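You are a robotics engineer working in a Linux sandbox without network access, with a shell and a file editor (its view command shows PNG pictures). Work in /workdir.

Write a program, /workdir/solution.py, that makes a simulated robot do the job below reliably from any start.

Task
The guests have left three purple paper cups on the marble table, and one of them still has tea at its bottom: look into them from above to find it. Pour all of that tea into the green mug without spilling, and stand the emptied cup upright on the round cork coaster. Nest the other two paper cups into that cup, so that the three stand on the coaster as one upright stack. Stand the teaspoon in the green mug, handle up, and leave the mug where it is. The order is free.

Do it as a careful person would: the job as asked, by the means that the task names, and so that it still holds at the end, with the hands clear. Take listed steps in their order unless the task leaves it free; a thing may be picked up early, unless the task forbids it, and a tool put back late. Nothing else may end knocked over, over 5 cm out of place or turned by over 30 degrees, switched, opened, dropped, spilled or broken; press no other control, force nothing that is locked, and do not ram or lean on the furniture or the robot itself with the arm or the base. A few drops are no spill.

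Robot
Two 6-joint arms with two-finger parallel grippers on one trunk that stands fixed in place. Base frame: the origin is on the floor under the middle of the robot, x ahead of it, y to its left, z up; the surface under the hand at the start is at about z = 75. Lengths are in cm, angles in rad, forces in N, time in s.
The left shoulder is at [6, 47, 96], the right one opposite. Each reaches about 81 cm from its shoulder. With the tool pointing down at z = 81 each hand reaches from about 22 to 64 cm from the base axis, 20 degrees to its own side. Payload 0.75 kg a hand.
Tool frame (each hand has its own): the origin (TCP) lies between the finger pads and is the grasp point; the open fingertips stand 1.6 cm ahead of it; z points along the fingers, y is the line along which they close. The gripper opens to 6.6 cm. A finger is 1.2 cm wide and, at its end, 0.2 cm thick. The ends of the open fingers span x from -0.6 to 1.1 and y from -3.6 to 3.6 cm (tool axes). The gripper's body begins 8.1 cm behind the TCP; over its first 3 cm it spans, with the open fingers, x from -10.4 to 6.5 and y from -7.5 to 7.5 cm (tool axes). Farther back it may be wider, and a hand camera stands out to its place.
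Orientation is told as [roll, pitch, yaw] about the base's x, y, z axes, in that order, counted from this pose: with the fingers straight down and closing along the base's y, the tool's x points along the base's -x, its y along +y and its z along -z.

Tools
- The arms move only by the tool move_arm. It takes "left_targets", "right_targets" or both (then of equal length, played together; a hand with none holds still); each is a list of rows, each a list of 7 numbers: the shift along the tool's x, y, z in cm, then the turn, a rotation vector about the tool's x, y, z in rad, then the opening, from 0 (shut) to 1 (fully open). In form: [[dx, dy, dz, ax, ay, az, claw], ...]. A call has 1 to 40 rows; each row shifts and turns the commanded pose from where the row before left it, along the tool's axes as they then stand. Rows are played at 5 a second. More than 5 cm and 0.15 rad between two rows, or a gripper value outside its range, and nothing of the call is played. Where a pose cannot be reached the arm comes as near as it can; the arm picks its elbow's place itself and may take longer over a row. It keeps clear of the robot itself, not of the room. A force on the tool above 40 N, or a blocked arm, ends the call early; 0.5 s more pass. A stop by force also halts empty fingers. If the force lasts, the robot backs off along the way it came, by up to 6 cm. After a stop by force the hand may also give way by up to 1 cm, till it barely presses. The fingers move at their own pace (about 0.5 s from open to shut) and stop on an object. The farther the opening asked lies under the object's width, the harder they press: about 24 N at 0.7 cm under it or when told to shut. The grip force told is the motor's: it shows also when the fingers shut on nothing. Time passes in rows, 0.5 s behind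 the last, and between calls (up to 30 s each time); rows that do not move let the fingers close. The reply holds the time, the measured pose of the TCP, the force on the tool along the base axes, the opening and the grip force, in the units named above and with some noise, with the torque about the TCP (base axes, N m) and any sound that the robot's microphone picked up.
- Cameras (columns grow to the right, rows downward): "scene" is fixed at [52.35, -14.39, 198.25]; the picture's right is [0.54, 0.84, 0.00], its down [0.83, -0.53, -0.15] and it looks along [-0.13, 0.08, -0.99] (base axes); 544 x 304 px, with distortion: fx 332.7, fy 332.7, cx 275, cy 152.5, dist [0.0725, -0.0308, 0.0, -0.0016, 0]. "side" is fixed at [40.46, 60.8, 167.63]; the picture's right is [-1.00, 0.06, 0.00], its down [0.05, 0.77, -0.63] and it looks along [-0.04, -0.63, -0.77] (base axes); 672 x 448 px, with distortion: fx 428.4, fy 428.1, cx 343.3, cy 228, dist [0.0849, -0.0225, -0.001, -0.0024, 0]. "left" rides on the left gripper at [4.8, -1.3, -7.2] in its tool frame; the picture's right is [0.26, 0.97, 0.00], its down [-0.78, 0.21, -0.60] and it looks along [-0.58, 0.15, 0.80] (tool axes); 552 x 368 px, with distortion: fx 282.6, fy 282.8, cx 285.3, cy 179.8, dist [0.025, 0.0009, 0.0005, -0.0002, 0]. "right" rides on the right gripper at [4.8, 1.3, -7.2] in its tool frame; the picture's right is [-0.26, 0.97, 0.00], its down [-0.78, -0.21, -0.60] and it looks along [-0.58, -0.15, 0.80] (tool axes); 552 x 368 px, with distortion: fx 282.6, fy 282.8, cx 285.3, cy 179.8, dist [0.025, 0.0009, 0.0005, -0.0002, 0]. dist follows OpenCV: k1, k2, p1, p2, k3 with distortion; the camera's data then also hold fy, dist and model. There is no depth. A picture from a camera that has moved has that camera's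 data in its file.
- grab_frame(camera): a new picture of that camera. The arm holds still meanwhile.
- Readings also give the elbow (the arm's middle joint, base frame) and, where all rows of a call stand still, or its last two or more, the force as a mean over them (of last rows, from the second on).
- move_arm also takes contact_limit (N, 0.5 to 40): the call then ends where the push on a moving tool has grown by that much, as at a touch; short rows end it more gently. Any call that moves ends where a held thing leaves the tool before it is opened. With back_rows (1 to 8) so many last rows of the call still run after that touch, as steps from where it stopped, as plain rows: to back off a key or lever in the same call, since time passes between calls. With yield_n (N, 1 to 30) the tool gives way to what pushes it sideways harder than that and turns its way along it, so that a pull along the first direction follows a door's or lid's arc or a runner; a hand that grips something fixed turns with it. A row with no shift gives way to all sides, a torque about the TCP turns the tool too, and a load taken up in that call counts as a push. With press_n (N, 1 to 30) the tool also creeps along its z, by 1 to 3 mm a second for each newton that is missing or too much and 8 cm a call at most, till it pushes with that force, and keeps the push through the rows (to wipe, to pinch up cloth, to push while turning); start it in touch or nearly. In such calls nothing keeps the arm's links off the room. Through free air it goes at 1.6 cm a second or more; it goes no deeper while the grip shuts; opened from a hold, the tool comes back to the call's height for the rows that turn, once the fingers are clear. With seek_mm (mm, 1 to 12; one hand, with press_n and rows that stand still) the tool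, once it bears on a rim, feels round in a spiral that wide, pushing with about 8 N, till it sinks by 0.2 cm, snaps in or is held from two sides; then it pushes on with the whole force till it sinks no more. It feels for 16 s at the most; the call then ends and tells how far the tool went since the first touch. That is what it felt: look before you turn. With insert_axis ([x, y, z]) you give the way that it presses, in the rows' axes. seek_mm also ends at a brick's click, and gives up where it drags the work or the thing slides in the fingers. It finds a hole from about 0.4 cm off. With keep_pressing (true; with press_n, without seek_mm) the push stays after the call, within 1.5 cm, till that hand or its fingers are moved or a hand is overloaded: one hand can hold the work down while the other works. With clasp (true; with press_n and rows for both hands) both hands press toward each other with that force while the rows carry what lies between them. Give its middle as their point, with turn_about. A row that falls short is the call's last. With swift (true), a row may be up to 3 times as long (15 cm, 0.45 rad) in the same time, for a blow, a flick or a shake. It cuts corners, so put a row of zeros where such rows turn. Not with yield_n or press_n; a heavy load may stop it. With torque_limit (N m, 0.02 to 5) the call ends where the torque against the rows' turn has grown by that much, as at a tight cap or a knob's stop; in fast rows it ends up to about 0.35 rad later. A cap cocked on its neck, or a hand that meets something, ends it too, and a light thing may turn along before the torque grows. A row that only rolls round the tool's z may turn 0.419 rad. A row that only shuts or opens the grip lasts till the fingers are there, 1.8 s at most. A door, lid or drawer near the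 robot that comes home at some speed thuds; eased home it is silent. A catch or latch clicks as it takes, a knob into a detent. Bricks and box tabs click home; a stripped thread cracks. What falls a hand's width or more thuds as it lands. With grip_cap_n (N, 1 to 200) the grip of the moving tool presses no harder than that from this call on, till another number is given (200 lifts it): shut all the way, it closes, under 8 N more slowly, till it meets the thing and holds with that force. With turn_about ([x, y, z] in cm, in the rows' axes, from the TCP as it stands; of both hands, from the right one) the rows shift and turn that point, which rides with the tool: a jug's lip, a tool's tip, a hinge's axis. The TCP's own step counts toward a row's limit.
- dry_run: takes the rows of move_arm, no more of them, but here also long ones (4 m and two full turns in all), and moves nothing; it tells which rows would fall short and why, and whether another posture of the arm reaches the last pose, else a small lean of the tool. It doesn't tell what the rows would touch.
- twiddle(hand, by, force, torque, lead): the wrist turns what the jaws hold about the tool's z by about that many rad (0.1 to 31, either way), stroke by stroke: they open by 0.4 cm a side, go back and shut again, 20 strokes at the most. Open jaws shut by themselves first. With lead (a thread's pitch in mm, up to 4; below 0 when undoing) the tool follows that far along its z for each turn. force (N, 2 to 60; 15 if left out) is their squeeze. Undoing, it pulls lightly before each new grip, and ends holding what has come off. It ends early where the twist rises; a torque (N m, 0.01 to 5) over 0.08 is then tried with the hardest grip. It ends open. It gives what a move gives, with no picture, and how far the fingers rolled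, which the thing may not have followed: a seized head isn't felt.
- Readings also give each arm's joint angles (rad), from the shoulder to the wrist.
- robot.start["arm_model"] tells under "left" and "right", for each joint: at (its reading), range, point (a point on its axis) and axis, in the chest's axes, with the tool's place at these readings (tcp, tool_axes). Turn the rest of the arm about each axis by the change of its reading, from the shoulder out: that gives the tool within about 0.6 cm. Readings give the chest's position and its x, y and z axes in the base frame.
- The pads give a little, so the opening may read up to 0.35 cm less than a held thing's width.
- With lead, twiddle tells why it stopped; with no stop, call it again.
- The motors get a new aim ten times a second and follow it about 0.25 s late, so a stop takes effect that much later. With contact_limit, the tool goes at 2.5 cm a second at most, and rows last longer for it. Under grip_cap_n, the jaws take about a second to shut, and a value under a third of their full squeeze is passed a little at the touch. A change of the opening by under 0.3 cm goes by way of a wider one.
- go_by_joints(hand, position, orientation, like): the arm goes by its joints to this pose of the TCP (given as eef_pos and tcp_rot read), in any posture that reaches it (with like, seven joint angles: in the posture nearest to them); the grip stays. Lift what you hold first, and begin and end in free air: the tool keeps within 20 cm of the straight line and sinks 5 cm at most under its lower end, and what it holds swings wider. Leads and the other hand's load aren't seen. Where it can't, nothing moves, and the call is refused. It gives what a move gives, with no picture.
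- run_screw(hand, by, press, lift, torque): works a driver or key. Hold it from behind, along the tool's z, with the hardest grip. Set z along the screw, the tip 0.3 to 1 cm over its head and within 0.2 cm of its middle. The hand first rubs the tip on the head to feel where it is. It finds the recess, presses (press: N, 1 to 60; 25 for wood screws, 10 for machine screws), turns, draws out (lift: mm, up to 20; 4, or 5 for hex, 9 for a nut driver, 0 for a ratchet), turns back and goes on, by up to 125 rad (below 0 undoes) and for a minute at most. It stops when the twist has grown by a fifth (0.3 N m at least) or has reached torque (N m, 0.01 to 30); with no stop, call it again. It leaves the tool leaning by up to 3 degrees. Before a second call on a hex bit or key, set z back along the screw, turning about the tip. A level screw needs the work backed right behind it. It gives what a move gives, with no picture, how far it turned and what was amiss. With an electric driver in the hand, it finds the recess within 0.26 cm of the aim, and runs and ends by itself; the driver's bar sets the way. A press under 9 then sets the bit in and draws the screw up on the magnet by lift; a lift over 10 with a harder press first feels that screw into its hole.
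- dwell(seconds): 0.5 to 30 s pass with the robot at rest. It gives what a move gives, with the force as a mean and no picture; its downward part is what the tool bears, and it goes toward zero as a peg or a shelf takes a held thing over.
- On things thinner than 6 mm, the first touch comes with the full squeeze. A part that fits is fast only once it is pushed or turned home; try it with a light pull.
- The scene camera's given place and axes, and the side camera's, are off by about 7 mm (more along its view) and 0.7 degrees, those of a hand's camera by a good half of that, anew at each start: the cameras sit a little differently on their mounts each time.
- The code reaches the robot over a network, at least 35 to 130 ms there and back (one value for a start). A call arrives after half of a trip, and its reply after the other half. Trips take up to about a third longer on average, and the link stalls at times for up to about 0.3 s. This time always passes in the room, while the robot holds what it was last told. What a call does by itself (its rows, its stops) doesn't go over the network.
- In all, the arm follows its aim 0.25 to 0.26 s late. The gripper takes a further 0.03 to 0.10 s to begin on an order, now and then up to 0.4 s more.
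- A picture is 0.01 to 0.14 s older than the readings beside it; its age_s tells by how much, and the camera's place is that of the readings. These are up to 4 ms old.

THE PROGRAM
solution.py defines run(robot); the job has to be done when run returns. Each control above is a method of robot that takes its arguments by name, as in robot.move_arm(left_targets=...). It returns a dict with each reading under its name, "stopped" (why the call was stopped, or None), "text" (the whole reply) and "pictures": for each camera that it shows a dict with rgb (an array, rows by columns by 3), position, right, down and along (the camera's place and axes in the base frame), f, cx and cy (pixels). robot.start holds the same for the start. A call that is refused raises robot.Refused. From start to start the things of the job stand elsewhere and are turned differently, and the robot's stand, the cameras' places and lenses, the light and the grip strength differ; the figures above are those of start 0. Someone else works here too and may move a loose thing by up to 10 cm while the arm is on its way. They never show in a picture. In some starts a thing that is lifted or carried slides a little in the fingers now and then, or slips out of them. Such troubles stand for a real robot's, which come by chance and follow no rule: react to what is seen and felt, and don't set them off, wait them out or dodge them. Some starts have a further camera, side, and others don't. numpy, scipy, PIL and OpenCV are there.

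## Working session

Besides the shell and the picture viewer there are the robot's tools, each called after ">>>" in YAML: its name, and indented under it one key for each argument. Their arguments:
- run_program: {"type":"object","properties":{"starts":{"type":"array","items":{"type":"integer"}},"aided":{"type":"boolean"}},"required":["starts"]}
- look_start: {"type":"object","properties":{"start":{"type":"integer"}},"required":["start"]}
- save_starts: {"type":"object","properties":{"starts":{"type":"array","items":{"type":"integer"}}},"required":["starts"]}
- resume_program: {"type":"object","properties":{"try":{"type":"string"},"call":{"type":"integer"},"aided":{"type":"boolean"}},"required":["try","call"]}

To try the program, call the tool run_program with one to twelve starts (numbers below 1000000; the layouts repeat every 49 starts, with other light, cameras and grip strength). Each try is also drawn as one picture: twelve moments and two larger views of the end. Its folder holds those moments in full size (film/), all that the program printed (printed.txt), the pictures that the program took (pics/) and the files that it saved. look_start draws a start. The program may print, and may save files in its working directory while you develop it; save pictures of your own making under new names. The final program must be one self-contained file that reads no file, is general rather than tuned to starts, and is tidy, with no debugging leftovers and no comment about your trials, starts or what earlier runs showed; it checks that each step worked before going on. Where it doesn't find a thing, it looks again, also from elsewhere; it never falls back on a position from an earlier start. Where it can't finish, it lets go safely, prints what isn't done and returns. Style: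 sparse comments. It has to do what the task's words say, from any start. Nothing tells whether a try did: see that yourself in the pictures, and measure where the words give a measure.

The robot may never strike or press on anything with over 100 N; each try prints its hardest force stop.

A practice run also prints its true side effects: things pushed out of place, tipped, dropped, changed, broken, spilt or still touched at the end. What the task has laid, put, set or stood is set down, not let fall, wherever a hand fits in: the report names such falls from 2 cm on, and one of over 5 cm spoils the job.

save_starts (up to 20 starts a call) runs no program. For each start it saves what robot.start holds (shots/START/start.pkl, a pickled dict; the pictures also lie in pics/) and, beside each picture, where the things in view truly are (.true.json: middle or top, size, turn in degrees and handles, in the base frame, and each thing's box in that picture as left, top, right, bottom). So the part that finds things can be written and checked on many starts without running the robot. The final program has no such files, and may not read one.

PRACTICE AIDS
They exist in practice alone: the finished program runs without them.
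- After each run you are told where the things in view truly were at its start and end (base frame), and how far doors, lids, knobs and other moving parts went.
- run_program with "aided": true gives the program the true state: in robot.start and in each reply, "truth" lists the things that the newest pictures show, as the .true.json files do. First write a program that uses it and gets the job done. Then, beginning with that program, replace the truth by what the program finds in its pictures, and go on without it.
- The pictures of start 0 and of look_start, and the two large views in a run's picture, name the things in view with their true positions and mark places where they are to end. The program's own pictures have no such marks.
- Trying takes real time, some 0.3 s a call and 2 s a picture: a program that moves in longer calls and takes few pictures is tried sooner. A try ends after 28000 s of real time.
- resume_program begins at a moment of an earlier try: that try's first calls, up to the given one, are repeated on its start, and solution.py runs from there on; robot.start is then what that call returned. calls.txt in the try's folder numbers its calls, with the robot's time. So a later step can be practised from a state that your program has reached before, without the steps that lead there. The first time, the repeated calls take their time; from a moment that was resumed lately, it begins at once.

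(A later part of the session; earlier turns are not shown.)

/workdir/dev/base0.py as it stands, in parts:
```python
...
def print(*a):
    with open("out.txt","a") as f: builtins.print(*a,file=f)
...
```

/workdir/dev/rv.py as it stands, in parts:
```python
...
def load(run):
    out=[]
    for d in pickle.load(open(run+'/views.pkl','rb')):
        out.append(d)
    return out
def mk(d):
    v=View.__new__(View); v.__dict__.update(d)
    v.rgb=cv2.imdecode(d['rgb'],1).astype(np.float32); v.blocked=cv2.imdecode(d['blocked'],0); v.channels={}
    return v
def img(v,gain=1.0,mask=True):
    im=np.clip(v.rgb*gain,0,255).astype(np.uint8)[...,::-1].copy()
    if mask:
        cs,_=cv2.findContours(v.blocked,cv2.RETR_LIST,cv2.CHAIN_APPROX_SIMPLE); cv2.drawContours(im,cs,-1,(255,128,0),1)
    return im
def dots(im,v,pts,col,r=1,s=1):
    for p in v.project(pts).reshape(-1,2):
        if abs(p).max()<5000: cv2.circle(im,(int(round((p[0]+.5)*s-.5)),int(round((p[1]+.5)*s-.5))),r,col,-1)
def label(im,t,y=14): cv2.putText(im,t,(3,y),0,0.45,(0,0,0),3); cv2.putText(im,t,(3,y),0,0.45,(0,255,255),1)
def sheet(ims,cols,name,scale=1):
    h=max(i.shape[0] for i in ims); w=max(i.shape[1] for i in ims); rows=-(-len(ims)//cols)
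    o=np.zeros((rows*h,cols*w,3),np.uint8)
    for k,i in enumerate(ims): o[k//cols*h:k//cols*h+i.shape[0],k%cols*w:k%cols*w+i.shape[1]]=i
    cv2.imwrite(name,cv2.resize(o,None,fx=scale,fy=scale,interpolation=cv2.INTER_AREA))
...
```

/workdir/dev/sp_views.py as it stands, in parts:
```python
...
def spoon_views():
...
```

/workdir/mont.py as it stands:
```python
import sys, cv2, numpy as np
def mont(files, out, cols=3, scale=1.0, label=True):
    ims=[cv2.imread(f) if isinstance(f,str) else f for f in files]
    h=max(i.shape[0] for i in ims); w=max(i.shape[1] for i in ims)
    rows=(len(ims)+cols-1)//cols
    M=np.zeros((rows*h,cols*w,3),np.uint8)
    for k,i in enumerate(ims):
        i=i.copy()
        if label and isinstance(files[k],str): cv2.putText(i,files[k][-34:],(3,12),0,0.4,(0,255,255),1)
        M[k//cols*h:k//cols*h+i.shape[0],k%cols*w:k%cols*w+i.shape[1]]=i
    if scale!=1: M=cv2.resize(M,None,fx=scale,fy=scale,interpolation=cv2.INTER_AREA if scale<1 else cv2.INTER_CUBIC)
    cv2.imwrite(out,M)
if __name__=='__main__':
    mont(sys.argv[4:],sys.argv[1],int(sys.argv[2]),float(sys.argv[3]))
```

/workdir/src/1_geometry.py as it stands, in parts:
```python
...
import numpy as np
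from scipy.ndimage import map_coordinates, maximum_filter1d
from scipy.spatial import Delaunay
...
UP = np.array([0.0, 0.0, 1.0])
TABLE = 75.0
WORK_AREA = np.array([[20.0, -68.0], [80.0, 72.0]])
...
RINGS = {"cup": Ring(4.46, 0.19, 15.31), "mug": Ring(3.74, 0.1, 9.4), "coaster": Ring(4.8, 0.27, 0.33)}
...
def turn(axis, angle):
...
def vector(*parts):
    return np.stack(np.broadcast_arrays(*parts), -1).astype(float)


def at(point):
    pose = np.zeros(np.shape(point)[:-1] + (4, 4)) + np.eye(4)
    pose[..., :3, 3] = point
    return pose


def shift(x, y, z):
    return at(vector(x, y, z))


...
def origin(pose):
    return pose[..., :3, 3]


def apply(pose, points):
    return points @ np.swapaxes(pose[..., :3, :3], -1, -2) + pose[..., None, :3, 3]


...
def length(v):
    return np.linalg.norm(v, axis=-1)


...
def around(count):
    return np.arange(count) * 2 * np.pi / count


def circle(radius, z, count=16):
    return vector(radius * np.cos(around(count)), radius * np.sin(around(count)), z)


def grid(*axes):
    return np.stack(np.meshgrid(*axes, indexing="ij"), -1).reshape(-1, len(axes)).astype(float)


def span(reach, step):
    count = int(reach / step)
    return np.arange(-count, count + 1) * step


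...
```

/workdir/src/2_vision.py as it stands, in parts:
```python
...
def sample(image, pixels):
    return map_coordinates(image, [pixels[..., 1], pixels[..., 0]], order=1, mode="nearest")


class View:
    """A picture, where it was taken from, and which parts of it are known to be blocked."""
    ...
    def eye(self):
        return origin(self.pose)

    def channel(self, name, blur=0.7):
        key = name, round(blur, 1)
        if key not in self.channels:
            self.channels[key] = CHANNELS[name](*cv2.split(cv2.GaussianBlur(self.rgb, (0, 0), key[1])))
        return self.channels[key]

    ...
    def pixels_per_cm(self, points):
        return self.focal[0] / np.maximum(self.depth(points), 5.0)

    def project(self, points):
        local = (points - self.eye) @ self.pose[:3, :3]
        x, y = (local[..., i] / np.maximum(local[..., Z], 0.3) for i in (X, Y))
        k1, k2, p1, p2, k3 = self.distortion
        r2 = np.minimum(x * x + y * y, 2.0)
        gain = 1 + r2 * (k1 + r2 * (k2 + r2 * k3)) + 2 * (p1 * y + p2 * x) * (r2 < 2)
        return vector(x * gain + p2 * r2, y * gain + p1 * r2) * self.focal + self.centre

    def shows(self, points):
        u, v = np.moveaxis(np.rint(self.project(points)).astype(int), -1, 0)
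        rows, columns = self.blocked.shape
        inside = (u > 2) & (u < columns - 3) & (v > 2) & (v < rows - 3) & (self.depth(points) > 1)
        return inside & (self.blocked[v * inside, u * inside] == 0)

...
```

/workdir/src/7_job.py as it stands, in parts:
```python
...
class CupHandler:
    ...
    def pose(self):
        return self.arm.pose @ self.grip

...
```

View /workdir/v/a.png

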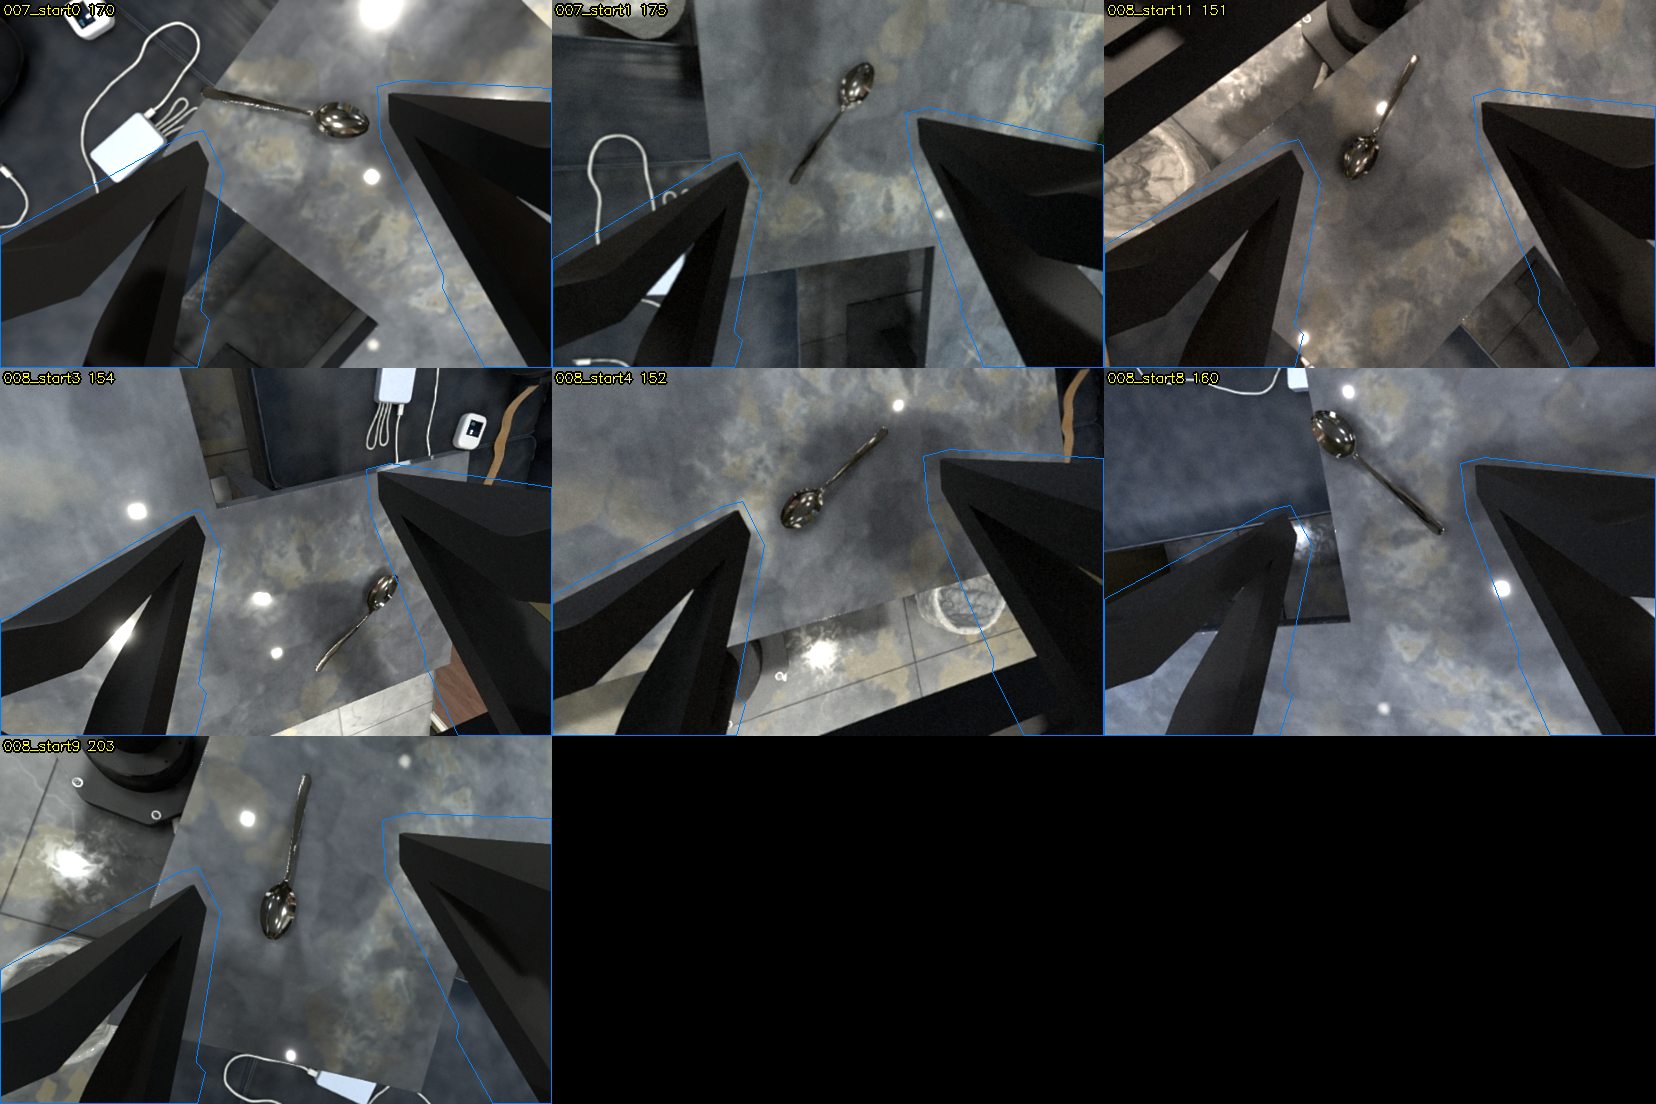

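```bash
cd /workdir && cat dev/t_scene.py | head -20; cat > /tmp/a.py <<'E'
import sys; sys.path+=['/workdir/dev','/workdir']
from rv import *
import json,glob
def truth(st):
    o=[]
    for f in glob.glob(f'/workdir/shots/{st}/pics/*.true.json'):
        j=json.load(open(f)); o+=j['things'] if isinstance(j,dict) else j
    return o
ims=[]
for st in range(20):
    s=pickle.load(open(f'shots/{st}/start.pkl','rb')); t=[t for t in truth(st) if t['name']=='teaspoon'][0]
    for cam in('scene','side'):
        if cam not in s['pictures']: continue
        v=View(cam,s['pictures'][cam]); p=v.project(np.array(t['centre']))
        im=cv2.getRectSubPix(img(v,1.3),(64,64),tuple(map(float,p))); im=cv2.resize(im,None,fx=3,fy=3,interpolation=cv2.INTER_CUBIC); label(im,f'{st} {cam}'); ims.append(im)
sheet(ims,8,'v/a.png')
E
python3 /tmp/a.py
```

```text
import sys,time; sys.path+=['dev','.']
from vis0 import truth; import pickle
from mont import mont
for f in('1_geometry','2_vision','4_survey'): exec(open(f'src/{f}.py').read())
KN={'used paper cup':'cup','mug':'mug','coaster':'coaster'}
def tfeet(T): return [(KN[t['name']],np.r_[np.array(t['centre'][:2])-(1.85*np.array([np.cos(np.radians(t['yaw'])),np.sin(np.radians(t['yaw']))]) if t['name']=='mug' else 0),75]) for t in T if t['name'] in KN and 'centre' in t]
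if __name__=='__main__':
  for st in range(20):
    s=pickle.load(open(f'shots/{st}/start.pkl','rb')); T=tfeet(truth(st))
    for cam in('scene','side'):
        v=View(cam,s['pictures'][cam]); t=time.time(); o=[]
        for kind,n in(('cup',4),('mug',2),('coaster',2)):
            for f in find_ring(v,kind,np.array([50,0,75.]),80,most=n):
                c=apply(f.pose,np.array([[0,0,RINGS[kind].height]]))[0]; c=v.eye+(c-v.eye)*(75+RINGS[kind].height-v.eye[2])/(c[2]-v.eye[2])
                o.append('%s %.1f/%.0f/%.2f'%(kind[:3],min([length(c[:2]-p[:2]) for k,p in T if k==kind]+[99]),f.pose[2,3]-75,f.support))
        print(st,cam,'%.1fs'%(time.time()-t),' '.join(o))
```

View /workdir/v/a.png

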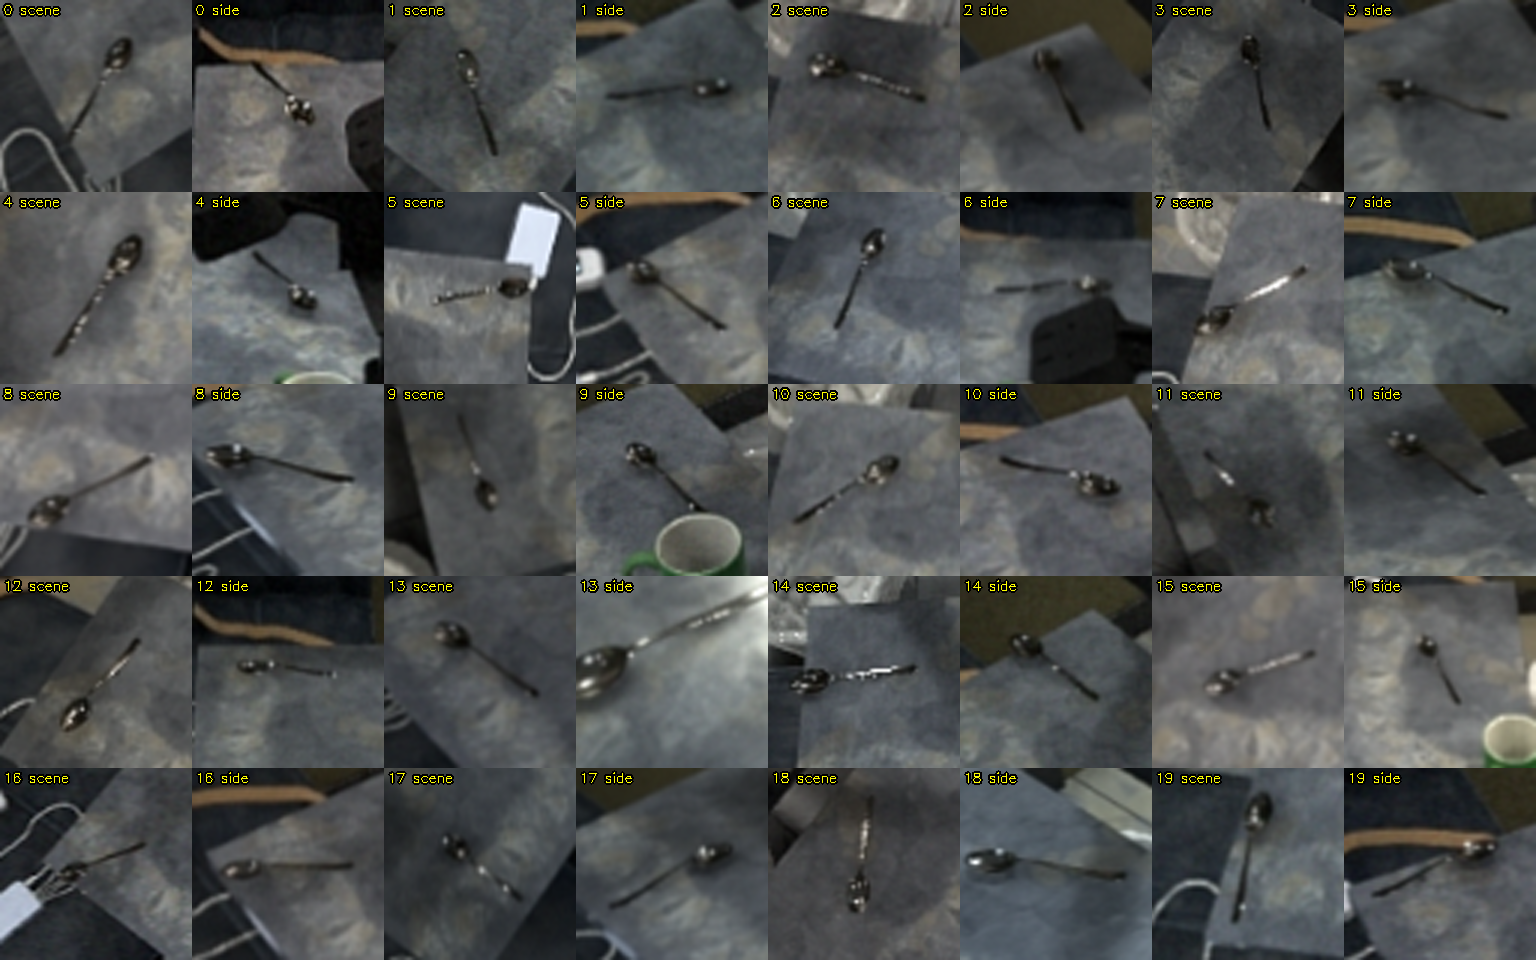

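```bash
cd /workdir && tail -22 runs/008_start3/out.txt | cut -c1-220; grep -A14 "spoons \['right'" runs/008_start9/out.txt | cut -c1-200;  grep -A8 "spoons \['right'" runs/007_start[01]/out.txt | cut -c1-200; grep -A8 "spoons \['right'" runs/008_start1[02]/out.txt | cut -c1-200; python3 dev/rv.py runs/008_start7 v/a.png 28 31 34
```

```text
    job.stand_spoon()
    ~~~~~~~~~~~~~~~^^
  File "solution.py", line 1431, in g
    try: r=f(*a,**k)
           ~^^^^^^^^
  File "solution.py", line 1357, in stand_spoon
    arm.settle(raised(pose, -0.05), 0.35)
    ~~~~~~~~~~^^^^^^^^^^^^^^^^^^^^^^^^^^^
  File "solution.py", line 1459, in _settle
    P=np.array([point],float); n=_S['n']; e0=(apply(s.pose,P)-apply(goal,P))[0]; r=_st(s,goal,within,point)
                                                                                   ~~~^^^^^^^^^^^^^^^^^^^^^
  File "solution.py", line 741, in settle
    self.follow(joints_for(self.hand, goal)[None], speed=4)
    ~~~~~~~~~~~^^^^^^^^^^^^^^^^^^^^^^^^^^^^^^^^^^^^^^^^^^^^
  File "solution.py", line 731, in follow
    self.play(tool_pose(self.hand, np.array(commands)), self.asked_opening if opening is None else opening)
    ~~~~~~~~~^^^^^^^^^^^^^^^^^^^^^^^^^^^^^^^^^^^^^^^^^^^^^^^^^^^^^^^^^^^^^^^^^^^^^^^^^^^^^^^^^^^^^^^^^^^^^^
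  File "solution.py", line 709, in play
    raise Setback(f"the {self.hand} arm stopped early: {self.readings['stopped'] or 'it fell short'}")
<run_path>.Setback: the right arm stopped early: stopped in row 3 (right hand): the force on the tool passed its limit at 40 N (the readings are from after the stop); the commanded pose is now the measured one

162   284  END real 693 cpu 17 [('r cup', [44.4, 36.0, 83.3], 0, [75.6, 91.1]), ('mug', [35.6, 1.6, 79.7], 0, [75.0, 84.5]), ('r cup', [44.4, 36.0, 84.7], 0, [76.9, 92.4]), ('r cup', [44.4, 36.0, 86.4], 0, [78.7, 94.2]),
203   346   spoons ['right', 'right'] [('[41.0 -33.8]', -84, 0.17), ('[53.2 -17.9]', 38, 0.13), ('[32.3 -34.9]', 99, 0.1)] (array([ 40.8, -33.5,  75.7]), -85.0)
207   353   settle right [-0.08 0.20 0.06] -> [0.03 -0.08 -0.12] 1 q [0.5 0.5 1.9 -0.1 0.8 2.1] F [1 -1 4]
209   355   settle right [0.02 0.03 -0.06] -> [0.02 0.03 -0.06] 0 q [0.5 0.5 1.9 -0.1 0.8 2.1] F [0 0 5]
212   364   ** MOVED teaspoon [ 40.7 -33.5  75.7] -> [ 40.5 -33.7  79.2] tilt 1
215   370   sight right mug None [46.5 -14.7 75.0] err [0.27 -0.02]  
216   370   sight scene mug False [46.5 -14.7 75.0] err [0.27 -0.02]  
217   370   sight side mug True [46.5 -14.7 75.0] err [0.27 -0.02] sur 0.5 seen 0.91 sup 1.00 
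220   374   settle right [-0.58 -0.22 -0.48] -> [0.01 -0.05 -0.15] 2 q [0.3 0.6 1.5 1.5 1.5 1.0] F [19 7 -7]
223   378   settle right [0.07 0.06 0.72] -> [0.04 0.05 -0.13] 1 q [0.3 0.8 1.5 1.5 1.5 0.9] F [-18 -4 5]
225   381   settle right [-0.09 0.06 -0.17] -> [-0.09 0.06 -0.17] 0 q [0.3 0.9 1.5 1.5 1.5 0.8] F [-16 -5 7]
231   391   sight right mug True [46.5 -14.7 75.0] err [0.27 -0.03] sur 1.3 seen 1.00 sup 0.97 
231   391   tea mug True
232   398  END real 883 cpu 20 [('r cup', [41.5, 27.4, 83.3], 0, [75.6, 91.1]), ('mug', [47.8, -15.7, 79.7], 0, [75.0, 84.5]), ('r cup', [41.5, 27.4, 84.9], 0, [77.2, 92.7]), ('r cup', [41.5, 27.4, 86
runs/007_start0/out.txt:172   301   spoons ['right', 'right'] [('[46.8 -54.1]', 119, 0.2), ('[74.6 -67.2]', -178, 0.11), ('[52.8 -34.1]', -15, 0.1)] (array([ 45.4, -54.3,  75.7]), 117.0)
runs/007_start0/out.txt-177   310   settle right [-0.20 0.44 -0.68] -> [0.02 -0.11 -0.06] 2 q [-0.4 0.9 1.2 0.3 1.5 -2.6] F [15 -7 -8]
runs/007_start0/out.txt-180   313   settle right [0.30 -0.18 0.68] -> [0.10 -0.01 0.17] 1 q [-0.4 0.9 1.2 0.3 1.5 -2.6] F [-8 3 4]
runs/007_start0/out.txt-186   324   sight right mug None [41.2 -20.1 75.0] err [0.90 0.31]  
runs/007_start0/out.txt-187   324   sight scene mug True [41.2 -20.1 75.0] err [0.91 0.32] sur 1.5 seen 0.76 sup 0.92 
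runs/007_start0/out.txt-189   328   settle right [0.45 0.16 0.96] -> [-0.02 0.02 0.04] 1 q [1.1 0.4 1.5 -1.0 1.6 -1.1] F [2 2 5]
runs/007_start0/out.txt-191   330   settle right [-0.04 0.22 0.03] -> [-0.04 0.22 0.03] 0 q [1.1 0.5 1.6 -1.0 1.5 -1.0] F [0 2 6]
runs/007_start0/out.txt-193   333   settle right [-0.05 0.15 0.07] -> [-0.05 0.15 0.07] 0 q [1.1 0.6 1.6 -1.0 1.4 -0.9] F [1 2 4]
runs/007_start0/out.txt-199   344   sight right mug True [41.2 -20.0 75.0] err [0.91 0.33] sur 1.5 seen 1.00 sup 0.98 
--
runs/007_start1/out.txt:177   311   spoons ['right', 'right'] [('[39.6 -43.8]', 145, 0.23), ('[60.2 -31.3]', -177, 0.21), ('[40.1 -55.2]', -175, 0.17)] (array([ 39.9, -43.9,  75.7]), 145.0)
runs/007_start1/out.txt-180   315   settle right [-0.12 -0.01 -0.14] -> [-0.12 -0.01 -0.14] 0 q [-0.1 0.7 1.6 0.3 1.4 0.4] F [1 -1 6]
runs/007_start1/out.txt-182   317   settle right [-0.27 0.07 -0.02] -> [-0.27 0.07 -0.02] 0 q [-0.1 0.7 1.6 0.3 1.3 0.4] F [-11 1 11]
runs/007_start1/out.txt-188   331   sight right mug None [43.1 -1.1 75.0] err [0.33 -0.01]  
runs/007_start1/out.txt-189   331   sight scene mug True [43.1 -1.1 75.0] err [0.33 -0.01] sur 1.2 seen 0.77 sup 0.96 
runs/007_start1/out.txt-192   335   settle right [0.02 -0.26 -0.82] -> [-0.09 -0.02 -0.16] 2 q [1.2 0.6 1.3 -1.1 1.1 1.6] F [1 1 -8]
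runs/007_start1/out.txt-195   339   settle right [0.08 0.31 1.18] -> [-0.06 0.00 -0.11] 1 q [1.2 0.6 1.4 -1.2 1.0 1.8] F [-1 2 5]
runs/007_start1/out.txt-197   342   settle right [-0.00 -0.06 -0.06] -> [-0.00 -0.06 -0.06] 0 q [1.2 0.7 1.4 -1.2 1.0 1.9] F [1 2 5]
runs/007_start1/out.txt-203   354   sight right mug True [43.1 -1.1 75.0] err [0.31 -0.03] sur 1.2 seen 1.00 sup 0.98 
runs/008_start10/out.txt:185   320   spoons ['right', 'right'] [('[65.1 -30.3]', -175, 0.11), ('[82.1 -30.0]', 180, 0.1), ('[60.4 -34.0]', -90, 0.09)] (array([ 43. , -46.1,  75.7]), 128.0)
runs/008_start10/out.txt:189   329   spoons ['right', 'right'] [('[42.8 -46.5]', 129, 0.21), ('[64.3 -65.3]', 176, 0.14), ('[42.9 -46.3]', -58, 0.12)] (array([ 43. , -46.1,  75.7]), 128.0)
runs/008_start10/out.txt-190   336  Traceback (most recent call last):
runs/008_start10/out.txt-  File "solution.py", line 1477, in run
runs/008_start10/out.txt-    try: _run(_Robot(robot))
runs/008_start10/out.txt-         ~~~~^^^^^^^^^^^^^^^
runs/008_start10/out.txt-  File "solution.py", line 1391, in run
runs/008_start10/out.txt-    job.stand_spoon()
runs/008_start10/out.txt-    ~~~~~~~~~~~~~~~^^
runs/008_start10/out.txt-  File "solution.py", line 1431, in g
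--
runs/008_start12/out.txt:159   288   spoons ['right', 'right'] [('[62.6 -52.6]', 92, 0.12), ('[65.8 -25.4]', -179, 0.12), ('[66.4 -30.3]', -179, 0.09)] (array([ 47.5, -43.8,  75.7]), -4.0)
runs/008_start12/out.txt:163   297   spoons ['right', 'right'] [('[47.8 -44.0]', -3, 0.23), ('[37.2 -55.5]', 96, 0.2), ('[26.6 -31.4]', -16, 0.18)] (array([ 47.5, -43.8,  75.7]), -4.0)
runs/008_start12/out.txt-166   302  Traceback (most recent call last):
runs/008_start12/out.txt-  File "solution.py", line 1477, in run
runs/008_start12/out.txt-    try: _run(_Robot(robot))
runs/008_start12/out.txt-         ~~~~^^^^^^^^^^^^^^^
runs/008_start12/out.txt-  File "solution.py", line 1391, in run
runs/008_start12/out.txt-    job.stand_spoon()
runs/008_start12/out.txt-    ~~~~~~~~~~~~~~~^^
runs/008_start12/out.txt-  File "solution.py", line 1431, in g
```

View /workdir/v/a.png

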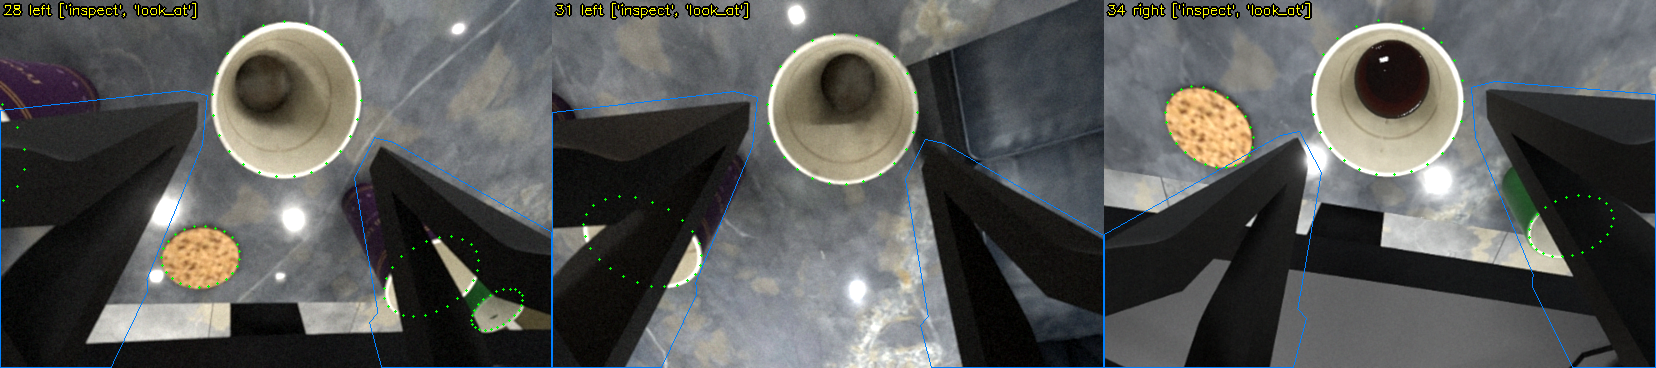

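```bash
cd /workdir && cat > dev/t_tea.py <<'E'
import sys; sys.path+=['dev','.']
from rv import *
import glob
ims=[]
for run in sorted(sum([glob.glob('runs/%s_*'%a) for a in sys.argv[1:]],[])):
    try: L=load(run)
    except Exception: continue
    o=[]
    for d in L:
        if d['why'][-2:]==['inspect','look_at']:
            v=mk(d); k,f,b=min([t for t in d['things'] if t[0]!='coaster'],key=lambda t:length(v.project(t[1]+RINGS[t[0]].height*UP)-v.centre+[0,70]))
            mouth=RINGS[k]
            floor = f + np.vstack([circle(r, 1.5) for r in (0.7, 1.4, 2.1)])
            through = floor + (v.eye - floor) * ((mouth.height - 1.5) / (v.eye[Z] - floor[:, 2:]))
            floor = floor[length(through[:, :2] - f[:2]) < mouth.radius - 0.5]
            B=cv2.GaussianBlur(v.rgb,(0,0),2); c=np.median([sample(B[...,i],v.project(floor)) for i in range(3)],1)
            w=np.median([sample(B[...,i],v.project(f+circle(mouth.radius-0.7,mouth.height))) for i in range(3)],1)
            o.append('%s(%d %d %d|%d %d %d) %.2f'%(k[0],*c,*w,(c[0]+1)/(c[1]+1)/(w[0]/w[1])))
            im=cv2.getRectSubPix(img(v,1.3,False),(150,150),tuple(map(float,v.project(f+8*UP)))); label(im,run[5:8]+run[14:]+' %d'%d['n']); ims.append(im)
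    print(run[5:],' '.join(o))
sheet(ims,12,'v/a.png',0.9)
E
python3 dev/t_tea.py 007 008
```

```text
007_start0 c(25 10 9|162 155 132) 2.18 c(48 44 33|135 129 107) 1.04 c(40 38 30|115 112 92) 1.03 c(65 61 50|127 120 99) 1.01 m(35 5 4|66 63 53) 5.14
007_start1 c(74 66 50|138 130 104) 1.06 c(23 20 13|95 88 68) 1.05 c(22 9 7|133 125 97) 2.17 c(40 35 25|141 133 106) 1.06 m(43 6 5|120 119 103) 5.63
007_start2 c(69 62 49|138 131 107) 1.05 c(19 8 6|132 125 102) 2.12 c(36 32 24|120 114 94) 1.05
007_start3 c(67 61 49|136 132 112) 1.06 c(24 15 13|183 180 151) 1.52 c(39 36 26|153 149 125) 1.05
007_start4 c(26 12 11|161 157 132) 1.98 c(71 65 53|163 158 132) 1.05 c(43 40 29|157 152 128) 1.05
007_start5 c(97 89 73|175 170 148) 1.05 c(25 10 9|151 147 128) 2.20 c(22 20 13|129 124 106) 1.07
008_start11 c(79 75 61|165 161 136) 1.03 c(25 12 10|141 138 118) 1.98 c(32 30 22|138 133 112) 1.02 c(31 28 19|140 136 113) 1.07 m(51 14 9|141 125 102) 2.90
008_start13 c(34 14 12|183 179 153) 2.16 c(82 74 60|149 142 118) 1.05 c(28 26 18|145 140 117) 1.06 c(72 66 53|154 148 124) 1.04 m(34 11 8|102 104 94) 2.99
008_start14 c(48 45 38|137 133 114) 1.02 c(74 66 54|123 118 100) 1.07 c(25 10 9|153 148 128) 2.26 c(45 42 32|149 145 124) 1.05 m(29 11 9|110 108 93) 2.33
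008_start2 c(69 63 51|139 131 108) 1.04 c(19 8 6|133 126 103) 2.12 c(35 32 24|121 114 94) 1.03 c(49 45 35|123 115 94) 1.02 m(36 12 8|113 107 92) 2.71
008_start3 c(66 60 47|142 137 116) 1.07 c(24 15 13|184 180 151) 1.54 c(39 36 26|153 150 125) 1.05 c(51 47 36|143 139 114) 1.06 m(39 16 12|115 114 96) 2.37
008_start4 c(27 12 11|161 157 131) 2.01 c(70 65 52|160 157 131) 1.05 c(41 38 27|155 150 126) 1.05 c(47 41 28|162 158 133) 1.11 m(29 12 10|91 88 78) 2.21
008_start7 c(53 46 36|127 119 98) 1.07 c(47 43 34|121 114 94) 1.03 c(18 12 11|145 139 119) 1.43
008_start8 c(19 8 8|137 135 116) 2.01 c(44 41 32|120 118 101) 1.05 c(25 23 17|86 83 69) 1.02 c(38 35 28|111 108 92) 1.04 m(44 15 13|131 125 114) 2.61 m(37 12 10|119 118 106) 2.80
008_start9 c(83 75 60|137 131 109) 1.06 c(24 9 8|142 137 117) 2.31 c(30 27 19|113 108 89) 1.04 c(57 52 41|141 135 112) 1.05 m(26 8 7|104 104 91) 2.73 m(34 4 3|94 90 76) 5.84
```

View /workdir/v/a.png

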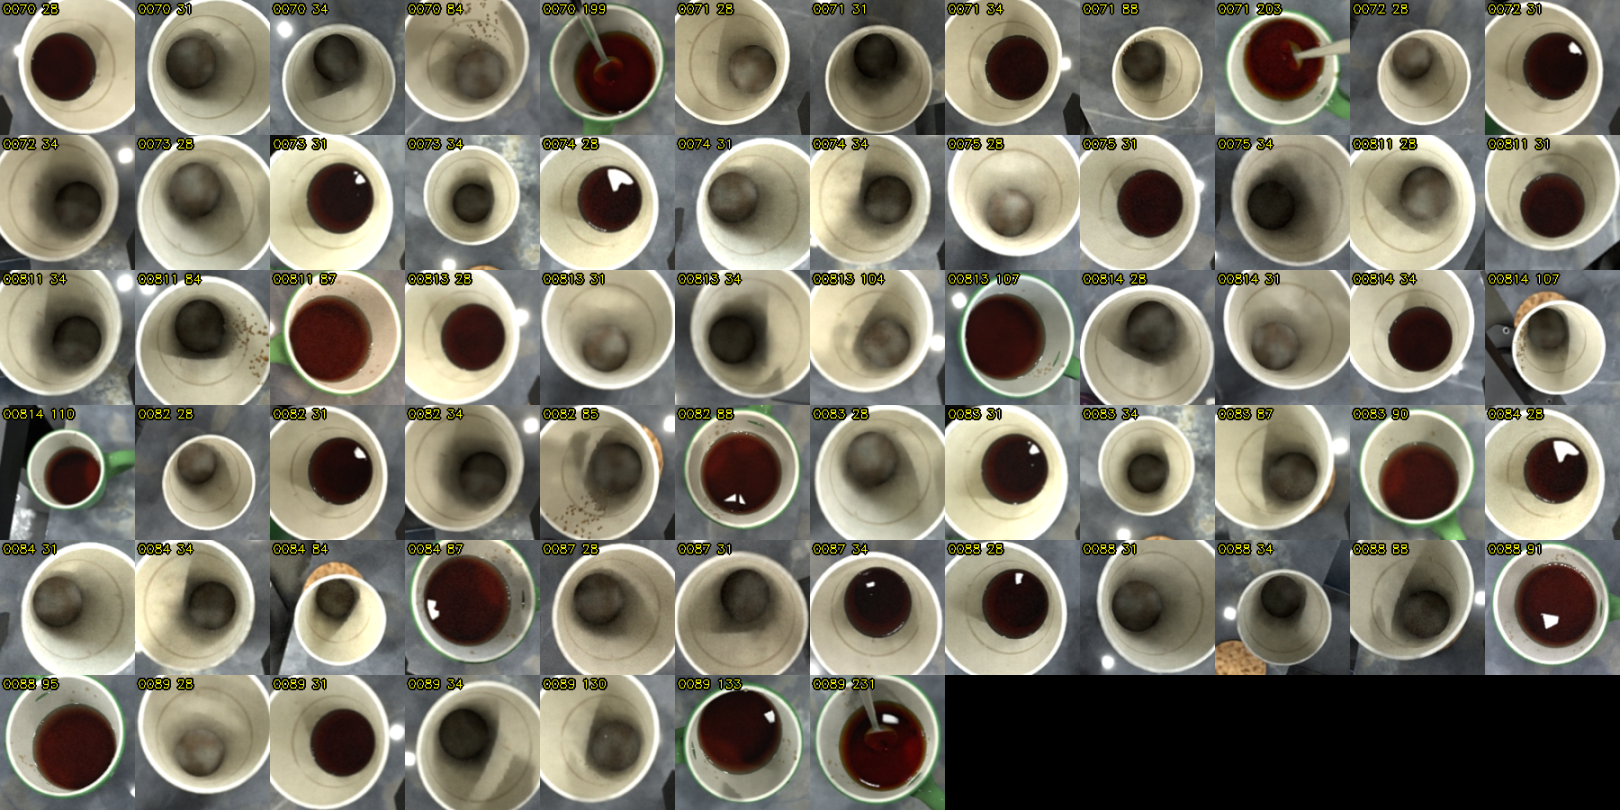

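```bash
cd /workdir && cp -r src old/src_$(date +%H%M) && cat > src/3_spoon.py <<'E'

Spoon = namedtuple("Spoon", "pose bowl handle")
SPOON_BOWL_AT, SPOON_TIP = 4.75, 7.0


def spoon_outline():
    """Points of a lying spoon's outline as complex numbers, their normals and heights: 16 on the bowl, 16 on the handle."""
    rim, along = np.exp(1j * np.linspace(-2.6, 2.6, 16)), np.repeat(np.linspace(-6.6, 1.8, 8), 2)
    side = np.tile([1j, -1j], 8)
    points = np.r_[SPOON_BOWL_AT + 2.25 * rim.real + 1.42j * rim.imag, along + side * np.interp(along, [-6, 2], [0.4, 0.18])]
    normals = np.r_[rim.real / 2.25 + 1j * rim.imag / 1.42, side]
    return points, normals / np.abs(normals), np.r_[np.full(16, 1.05), np.interp(along, [-7, 2], [0.25, 1.2])]


class SpoonFinder:
    """Matches the spoon's outline with the directions of the edges that a view shows on the table."""

    CELL, HEIGHT = 0.1, TABLE + 1.0
    POINTS, NORMALS, HEIGHTS = spoon_outline()
    BOWL, HANDLE = np.s_[:16], np.s_[16:]

    def __init__(self, view, low, high):
        self.low, self.eye = complex(*low), view.eye
        ys, xs = (np.arange(low[i], high[i], self.CELL) for i in (Y, X))
        cells = vector(xs[None], ys[:, None], self.HEIGHT)
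        self.places = xs[None] + 1j * ys[:, None]
        light = np.log(sample(view.channel("light", 0.6), view.project(cells)) + 15)
        dy, dx = np.gradient(cv2.GaussianBlur(light, (0, 0), 0.8), self.CELL)
        faint = np.minimum(0.03 * view.pixels_per_cm(cells), 0.45)
        self.shown = np.pad(view.shows(cells)[1:-1, 1:-1], 1)
        self.edges = gaussian_filter(self.shown * (dx + 1j * dy) ** 2 / (dx ** 2 + dy ** 2 + faint ** 2), 1.0)

    def agreement(self, part, places, headings):
        """How well the worse three quarters of a part's outline lie on edges, and how much of it is in view."""
        eye = complex(*self.eye[:2])
        parallax = (self.eye[Z] - self.HEIGHT) / (self.eye[Z] - TABLE - self.HEIGHTS[part])
        spots = (eye + (places[..., None] + headings[..., None] * self.POINTS[part] - eye) * parallax - self.low) / self.CELL
        cells = tuple(np.clip(np.rint(a).astype(int), 0, n - 1) for a, n in zip((spots.imag, spots.real), self.shown.shape))
        match = (self.edges[cells] * np.conj(headings[..., None] * self.NORMALS[part]) ** 2).real
        quarters = np.sort(match.reshape(match.shape[:-1] + (4, 4)).mean(-1))
        return quarters[..., :3].mean(-1)

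    def best_of(self, places, headings):
        places, headings = (a.ravel() for a in np.broadcast_arrays(places, headings))
        bowl, handle = (self.agreement(part, places, headings) for part in (self.BOWL, self.HANDLE))
        best = np.argmax(bowl + handle)
        return places[best], headings[best], bowl[best], handle[best]

    def spoons(self):
        """Likely spoons, best first; a pose's x runs from the handle to the bowl."""
        def square(reach, step):
            return (span(reach, step)[:, None] + 1j * span(reach, step)).reshape(-1, 1)

        centres = self.places[::3, ::3][self.shown[::3, ::3]]
        scores = np.max([self.agreement(self.BOWL, centres - heading * SPOON_BOWL_AT, heading)
                         for heading in np.exp(1j * around(7))], 0)
        found = []
        for _ in range(min(40, len(centres))):
            centre, headings = centres[np.argmax(scores)], np.exp(1j * around(120))
            scores[np.abs(centres - centre) < 1.5] = -1
            place, heading, *_ = self.best_of(centre + square(0.3, 0.3) - headings * SPOON_BOWL_AT, headings)
            place, heading, *parts = self.best_of(place + square(0.5, 0.1), heading * np.exp(1j * span(0.06, 0.015)))
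            found.append(Spoon(shift(place.real, place.imag, TABLE) @ turn(Z, np.angle(heading)), *parts))
        return sorted(found, key=lambda spoon: -max(spoon.bowl, 0) * spoon.handle)


E
sed -i 's/from scipy.ndimage import map_coordinates/from scipy.ndimage import gaussian_filter, map_coordinates/' src/1_geometry.py
cat > dev/t_spoon.py <<'E'
import sys,time; sys.path+=['dev','.']
from rv import *
from scipy.ndimage import gaussian_filter
import json,glob,os
exec(open('src/3_spoon.py').read())
def truth(st):
    o=[]
    for f in glob.glob(f'/workdir/shots/{st}/pics/*.true.json'):
        j=json.load(open(f)); o+=j['things'] if isinstance(j,dict) else j
    return o
def judge(v,t,tol):
    t0=time.time(); F=SpoonFinder(v,*WORK_AREA).spoons()
    ok=[length(origin(f.pose)[:2]-t['centre'][:2])<tol and f.pose[:2,0]@[np.cos(np.radians(t['yaw'])),np.sin(np.radians(t['yaw']))]>.95 for f in F]
    P=at(np.array(t['centre']))@turn(Z,np.radians(t['yaw'])); vis=v.shows(apply(P,grid(np.arange(-7,8),[0],[0]))).mean()
    T=[(i,f) for i,(f,k) in enumerate(zip(F,ok)) if k]; W=[f for f,k in zip(F,ok) if not k]
    return '%s vis %.1f '%(v.camera,vis)+('#%d %.2f %.2f'%(T[0][0],T[0][1].bowl,T[0][1].handle) if T else '------------')+(' false %.2f %.2f'%(W[0].bowl,W[0].handle) if W else ''),F
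if __name__=='__main__':
  if 'start' in sys.argv:
    for st in range(20):
        s=pickle.load(open(f'shots/{st}/start.pkl','rb')); t=[t for t in truth(st) if t['name']=='teaspoon'][0]
        print(st,' | '.join(judge(View(cam,s['pictures'][cam]),t,4 if cam!='right' else 9)[0] for cam in('scene','side','right')))
  else:
    from sp_views import spoon_views
    ims=[]
    for run,d,t in spoon_views():
        if t['centre'][2]>76 or 'inspect' in d['why']: continue
        v=mk(d); r,F=judge(v,t,2.5); print(run[5:],d['n'],r)
        if d['camera']=='right' and 'vis 0.0' not in r:
            im=img(v,1.3); dots(im,v,apply(F[0].pose,vector(SpoonFinder.POINTS.real,SpoonFinder.POINTS.imag,SpoonFinder.HEIGHTS)),(0,255,0)); label(im,run[5:]+r); ims.append(im)
    sheet(ims,5,'v/a.png',0.65)
E
time python3 dev/t_spoon.py start; time python3 dev/t_spoon.py
```

```text
0 scene vis 1.0 #5 0.63 0.48 false 0.53 0.66 | side vis 1.0 ------------ false 0.54 0.61 | right vis 1.0 #0 0.48 0.66 false 0.50 0.58
1 scene vis 1.0 ------------ false 0.61 0.59 | side vis 1.0 #5 0.56 0.55 false 0.62 0.82 | right vis 1.0 #0 0.45 0.63 false 0.40 0.68
2 scene vis 1.0 ------------ false 0.59 0.67 | side vis 1.0 #7 0.47 0.67 false 0.64 0.80 | right vis 1.0 ------------ false 0.37 0.59
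3 scene vis 1.0 #5 0.50 0.61 false 0.67 0.67 | side vis 1.0 #18 0.42 0.41 false 0.53 0.79 | right vis 1.0 #14 0.46 0.37 false 0.36 0.76
4 scene vis 1.0 #0 0.62 0.53 false 0.59 0.56 | side vis 1.0 #8 0.54 0.55 false 0.58 0.87 | right vis 1.0 #0 0.54 0.75 false 0.76 0.42
5 scene vis 1.0 #5 0.78 0.44 false 0.69 0.77 | side vis 1.0 ------------ false 0.70 0.76 | right vis 1.0 #9 0.51 0.41 false 0.77 0.67
6 scene vis 1.0 #1 0.64 0.59 false 0.51 0.85 | side vis 1.0 ------------ false 0.51 0.77 | right vis 1.0 #0 0.46 0.75 false 0.43 0.74
7 scene vis 1.0 ------------ false 0.63 0.82 | side vis 1.0 ------------ false 0.59 0.65 | right vis 1.0 #0 0.49 0.76 false 0.48 0.73
8 scene vis 1.0 ------------ false 0.50 0.75 | side vis 1.0 #3 0.38 0.77 false 0.57 0.77 | right vis 1.0 #17 0.31 0.54 false 0.45 0.56
9 scene vis 1.0 #18 0.66 0.27 false 0.56 0.90 | side vis 1.0 #13 0.40 0.54 false 0.66 0.69 | right vis 1.0 #7 0.49 0.50 false 0.57 0.57
10 scene vis 1.0 #16 0.62 0.32 false 0.43 0.89 | side vis 1.0 #3 0.63 0.55 false 0.61 0.75 | right vis 1.0 #0 0.52 0.72 false 0.48 0.66
11 scene vis 1.0 ------------ false 0.79 0.88 | side vis 1.0 #20 0.27 0.52 false 0.60 0.71 | right vis 0.2 #39 0.45 0.00 false 0.30 0.84
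12 scene vis 1.0 #5 0.71 0.39 false 0.64 0.89 | side vis 1.0 ------------ false 0.72 0.79 | right vis 1.0 #0 0.62 0.74 false 0.48 0.48
13 scene vis 1.0 #1 0.56 0.63 false 0.50 0.79 | side vis 1.0 ------------ false 0.45 0.62 | right vis 1.0 #19 0.34 0.49 false 0.63 0.74
14 scene vis 1.0 ------------ false 0.46 0.75 | side vis 1.0 #19 0.35 0.55 false 0.56 0.79 | right vis 0.7 ------------ false 0.37 0.78
15 scene vis 1.0 ------------ false 0.59 0.90 | side vis 1.0 #4 0.63 0.68 false 0.59 0.86 | right vis 1.0 #0 0.49 0.61 false 0.47 0.55
16 scene vis 1.0 ------------ false 0.48 0.62 | side vis 1.0 #3 0.57 0.60 false 0.67 0.85 | right vis 1.0 #3 0.28 0.68 false 0.52 0.41
17 scene vis 1.0 #23 0.53 0.28 false 0.66 0.67 | side vis 1.0 #27 0.30 0.43 false 0.66 0.65 | right vis 1.0 #0 0.53 0.65 false 0.41 0.66
18 scene vis 1.0 ------------ false 0.69 0.44 | side vis 1.0 #17 0.39 0.53 false 0.66 0.77 | right vis 1.0 #1 0.43 0.70 false 0.44 0.70
19 scene vis 1.0 #1 0.51 0.67 false 0.52 0.85 | side vis 1.0 ------------ false 0.65 0.82 | right vis 1.0 ------------ false 0.51 0.61
007_start0 167 scene vis 1.0 #7 0.58 0.51 false 0.45 0.88
007_start0 168 side vis 1.0 ------------ false 0.60 0.53
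007_start0 170 right vis 1.0 #0 0.49 0.57 false 0.61 0.26
007_start0 172 right vis 1.0 #0 0.40 0.55 false 0.41 0.50
007_start0 174 right vis 0.9 #3 0.46 0.40 false 0.32 0.78
007_start0 178 right vis 0.9 #0 0.47 0.63 false 0.37 0.69
007_start0 181 right vis 0.7 #4 0.34 0.57 false 0.33 0.72
007_start1 172 scene vis 1.0 ------------ false 0.65 0.51
007_start1 173 side vis 1.0 #7 0.58 0.48 false 0.60 0.86
007_start1 175 right vis 1.0 #0 0.45 0.68 false 0.37 0.49
007_start1 177 right vis 1.0 #0 0.41 0.54 false 0.40 0.45
007_start1 179 right vis 0.8 #0 0.21 0.67 false 0.28 0.14
007_start1 181 right vis 0.7 #0 0.09 0.60 false 0.10 0.53
007_start1 183 right vis 0.6 #1 0.06 0.42 false 0.08 0.32
008_start11 144 scene vis 1.0 ------------ false 0.79 0.89
008_start11 145 side vis 1.0 #23 0.27 0.57 false 0.67 0.66
008_start11 147 left vis 0.0 ------------ false 0.12 0.19
008_start11 149 left vis 0.0 ------------ false 0.13 0.46
008_start11 151 right vis 1.0 #0 0.57 0.39 false 0.17 0.25
008_start11 153 right vis 1.0 #0 0.43 0.48 false 0.24 0.55
008_start13 163 scene vis 1.0 #4 0.54 0.52 false 0.50 0.74
008_start13 164 side vis 1.0 #19 0.46 0.18 false 0.42 0.64
008_start13 166 right vis 0.0 ------------ false 0.37 0.62
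008_start13 168 right vis 0.0 ------------ false 0.23 0.59
008_start14 163 scene vis 1.0 ------------ false 0.44 0.82
008_start14 164 side vis 1.0 ------------ false 0.57 0.77
008_start14 166 left vis 0.0 ------------ false 0.28 0.38
008_start14 168 left vis 0.0 ------------ false 0.18 0.52
008_start2 145 scene vis 1.0 #9 0.55 0.38 false 0.52 0.78
008_start2 146 side vis 1.0 #0 0.65 0.76 false 0.59 0.74
008_start2 148 right vis 0.4 ------------ false 0.27 0.32
008_start2 150 right vis 0.7 ------------ false 0.29 0.50
008_start3 149 scene vis 1.0 #8 0.53 0.56 false 0.65 0.67
008_start3 150 side vis 1.0 ------------ false 0.51 0.80
008_start3 152 right vis 0.4 ------------ false 0.17 0.52
008_start3 154 right vis 0.9 #0 0.42 0.43 false 0.46 0.25
008_start3 156 right vis 0.9 #3 0.38 0.42 false 0.38 0.49
008_start3 159 right vis 1.0 #0 0.63 0.57 false 0.28 0.72
008_start4 147 scene vis 1.0 #1 0.60 0.55 false 0.63 0.55
008_start4 148 side vis 1.0 #1 0.60 0.62 false 0.78 0.50
008_start4 150 right vis 1.0 #0 0.47 0.47 false 0.38 0.37
008_start4 152 right vis 1.0 #0 0.45 0.49 false 0.34 0.28
008_start8 155 scene vis 1.0 #2 0.45 0.65 false 0.40 0.76
008_start8 156 side vis 1.0 ------------ false 0.57 0.78
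008_start8 158 right vis 1.0 #1 0.29 0.58 false 0.49 0.38
008_start8 160 right vis 1.0 #0 0.31 0.67 false 0.26 0.48
008_start9 198 scene vis 1.0 #10 0.64 0.47 false 0.59 0.82
008_start9 199 side vis 1.0 #11 0.38 0.54 false 0.66 0.74
008_start9 201 right vis 1.0 #1 0.27 0.42 false 0.64 0.18
008_start9 203 right vis 1.0 #0 0.51 0.47 false 0.50 0.17
008_start9 205 right vis 0.9 #9 0.23 0.53 false 0.35 0.52
008_start9 208 right vis 1.0 #2 0.20 0.60 false 0.24 0.61
008_start9 210 right vis 1.0 #0 0.19 0.52 false 0.18 0.36
real	0m44.805s
user	0m39.789s
sys	0m5.171s

real	0m37.337s
user	0m32.973s
sys	0m4.467s
```

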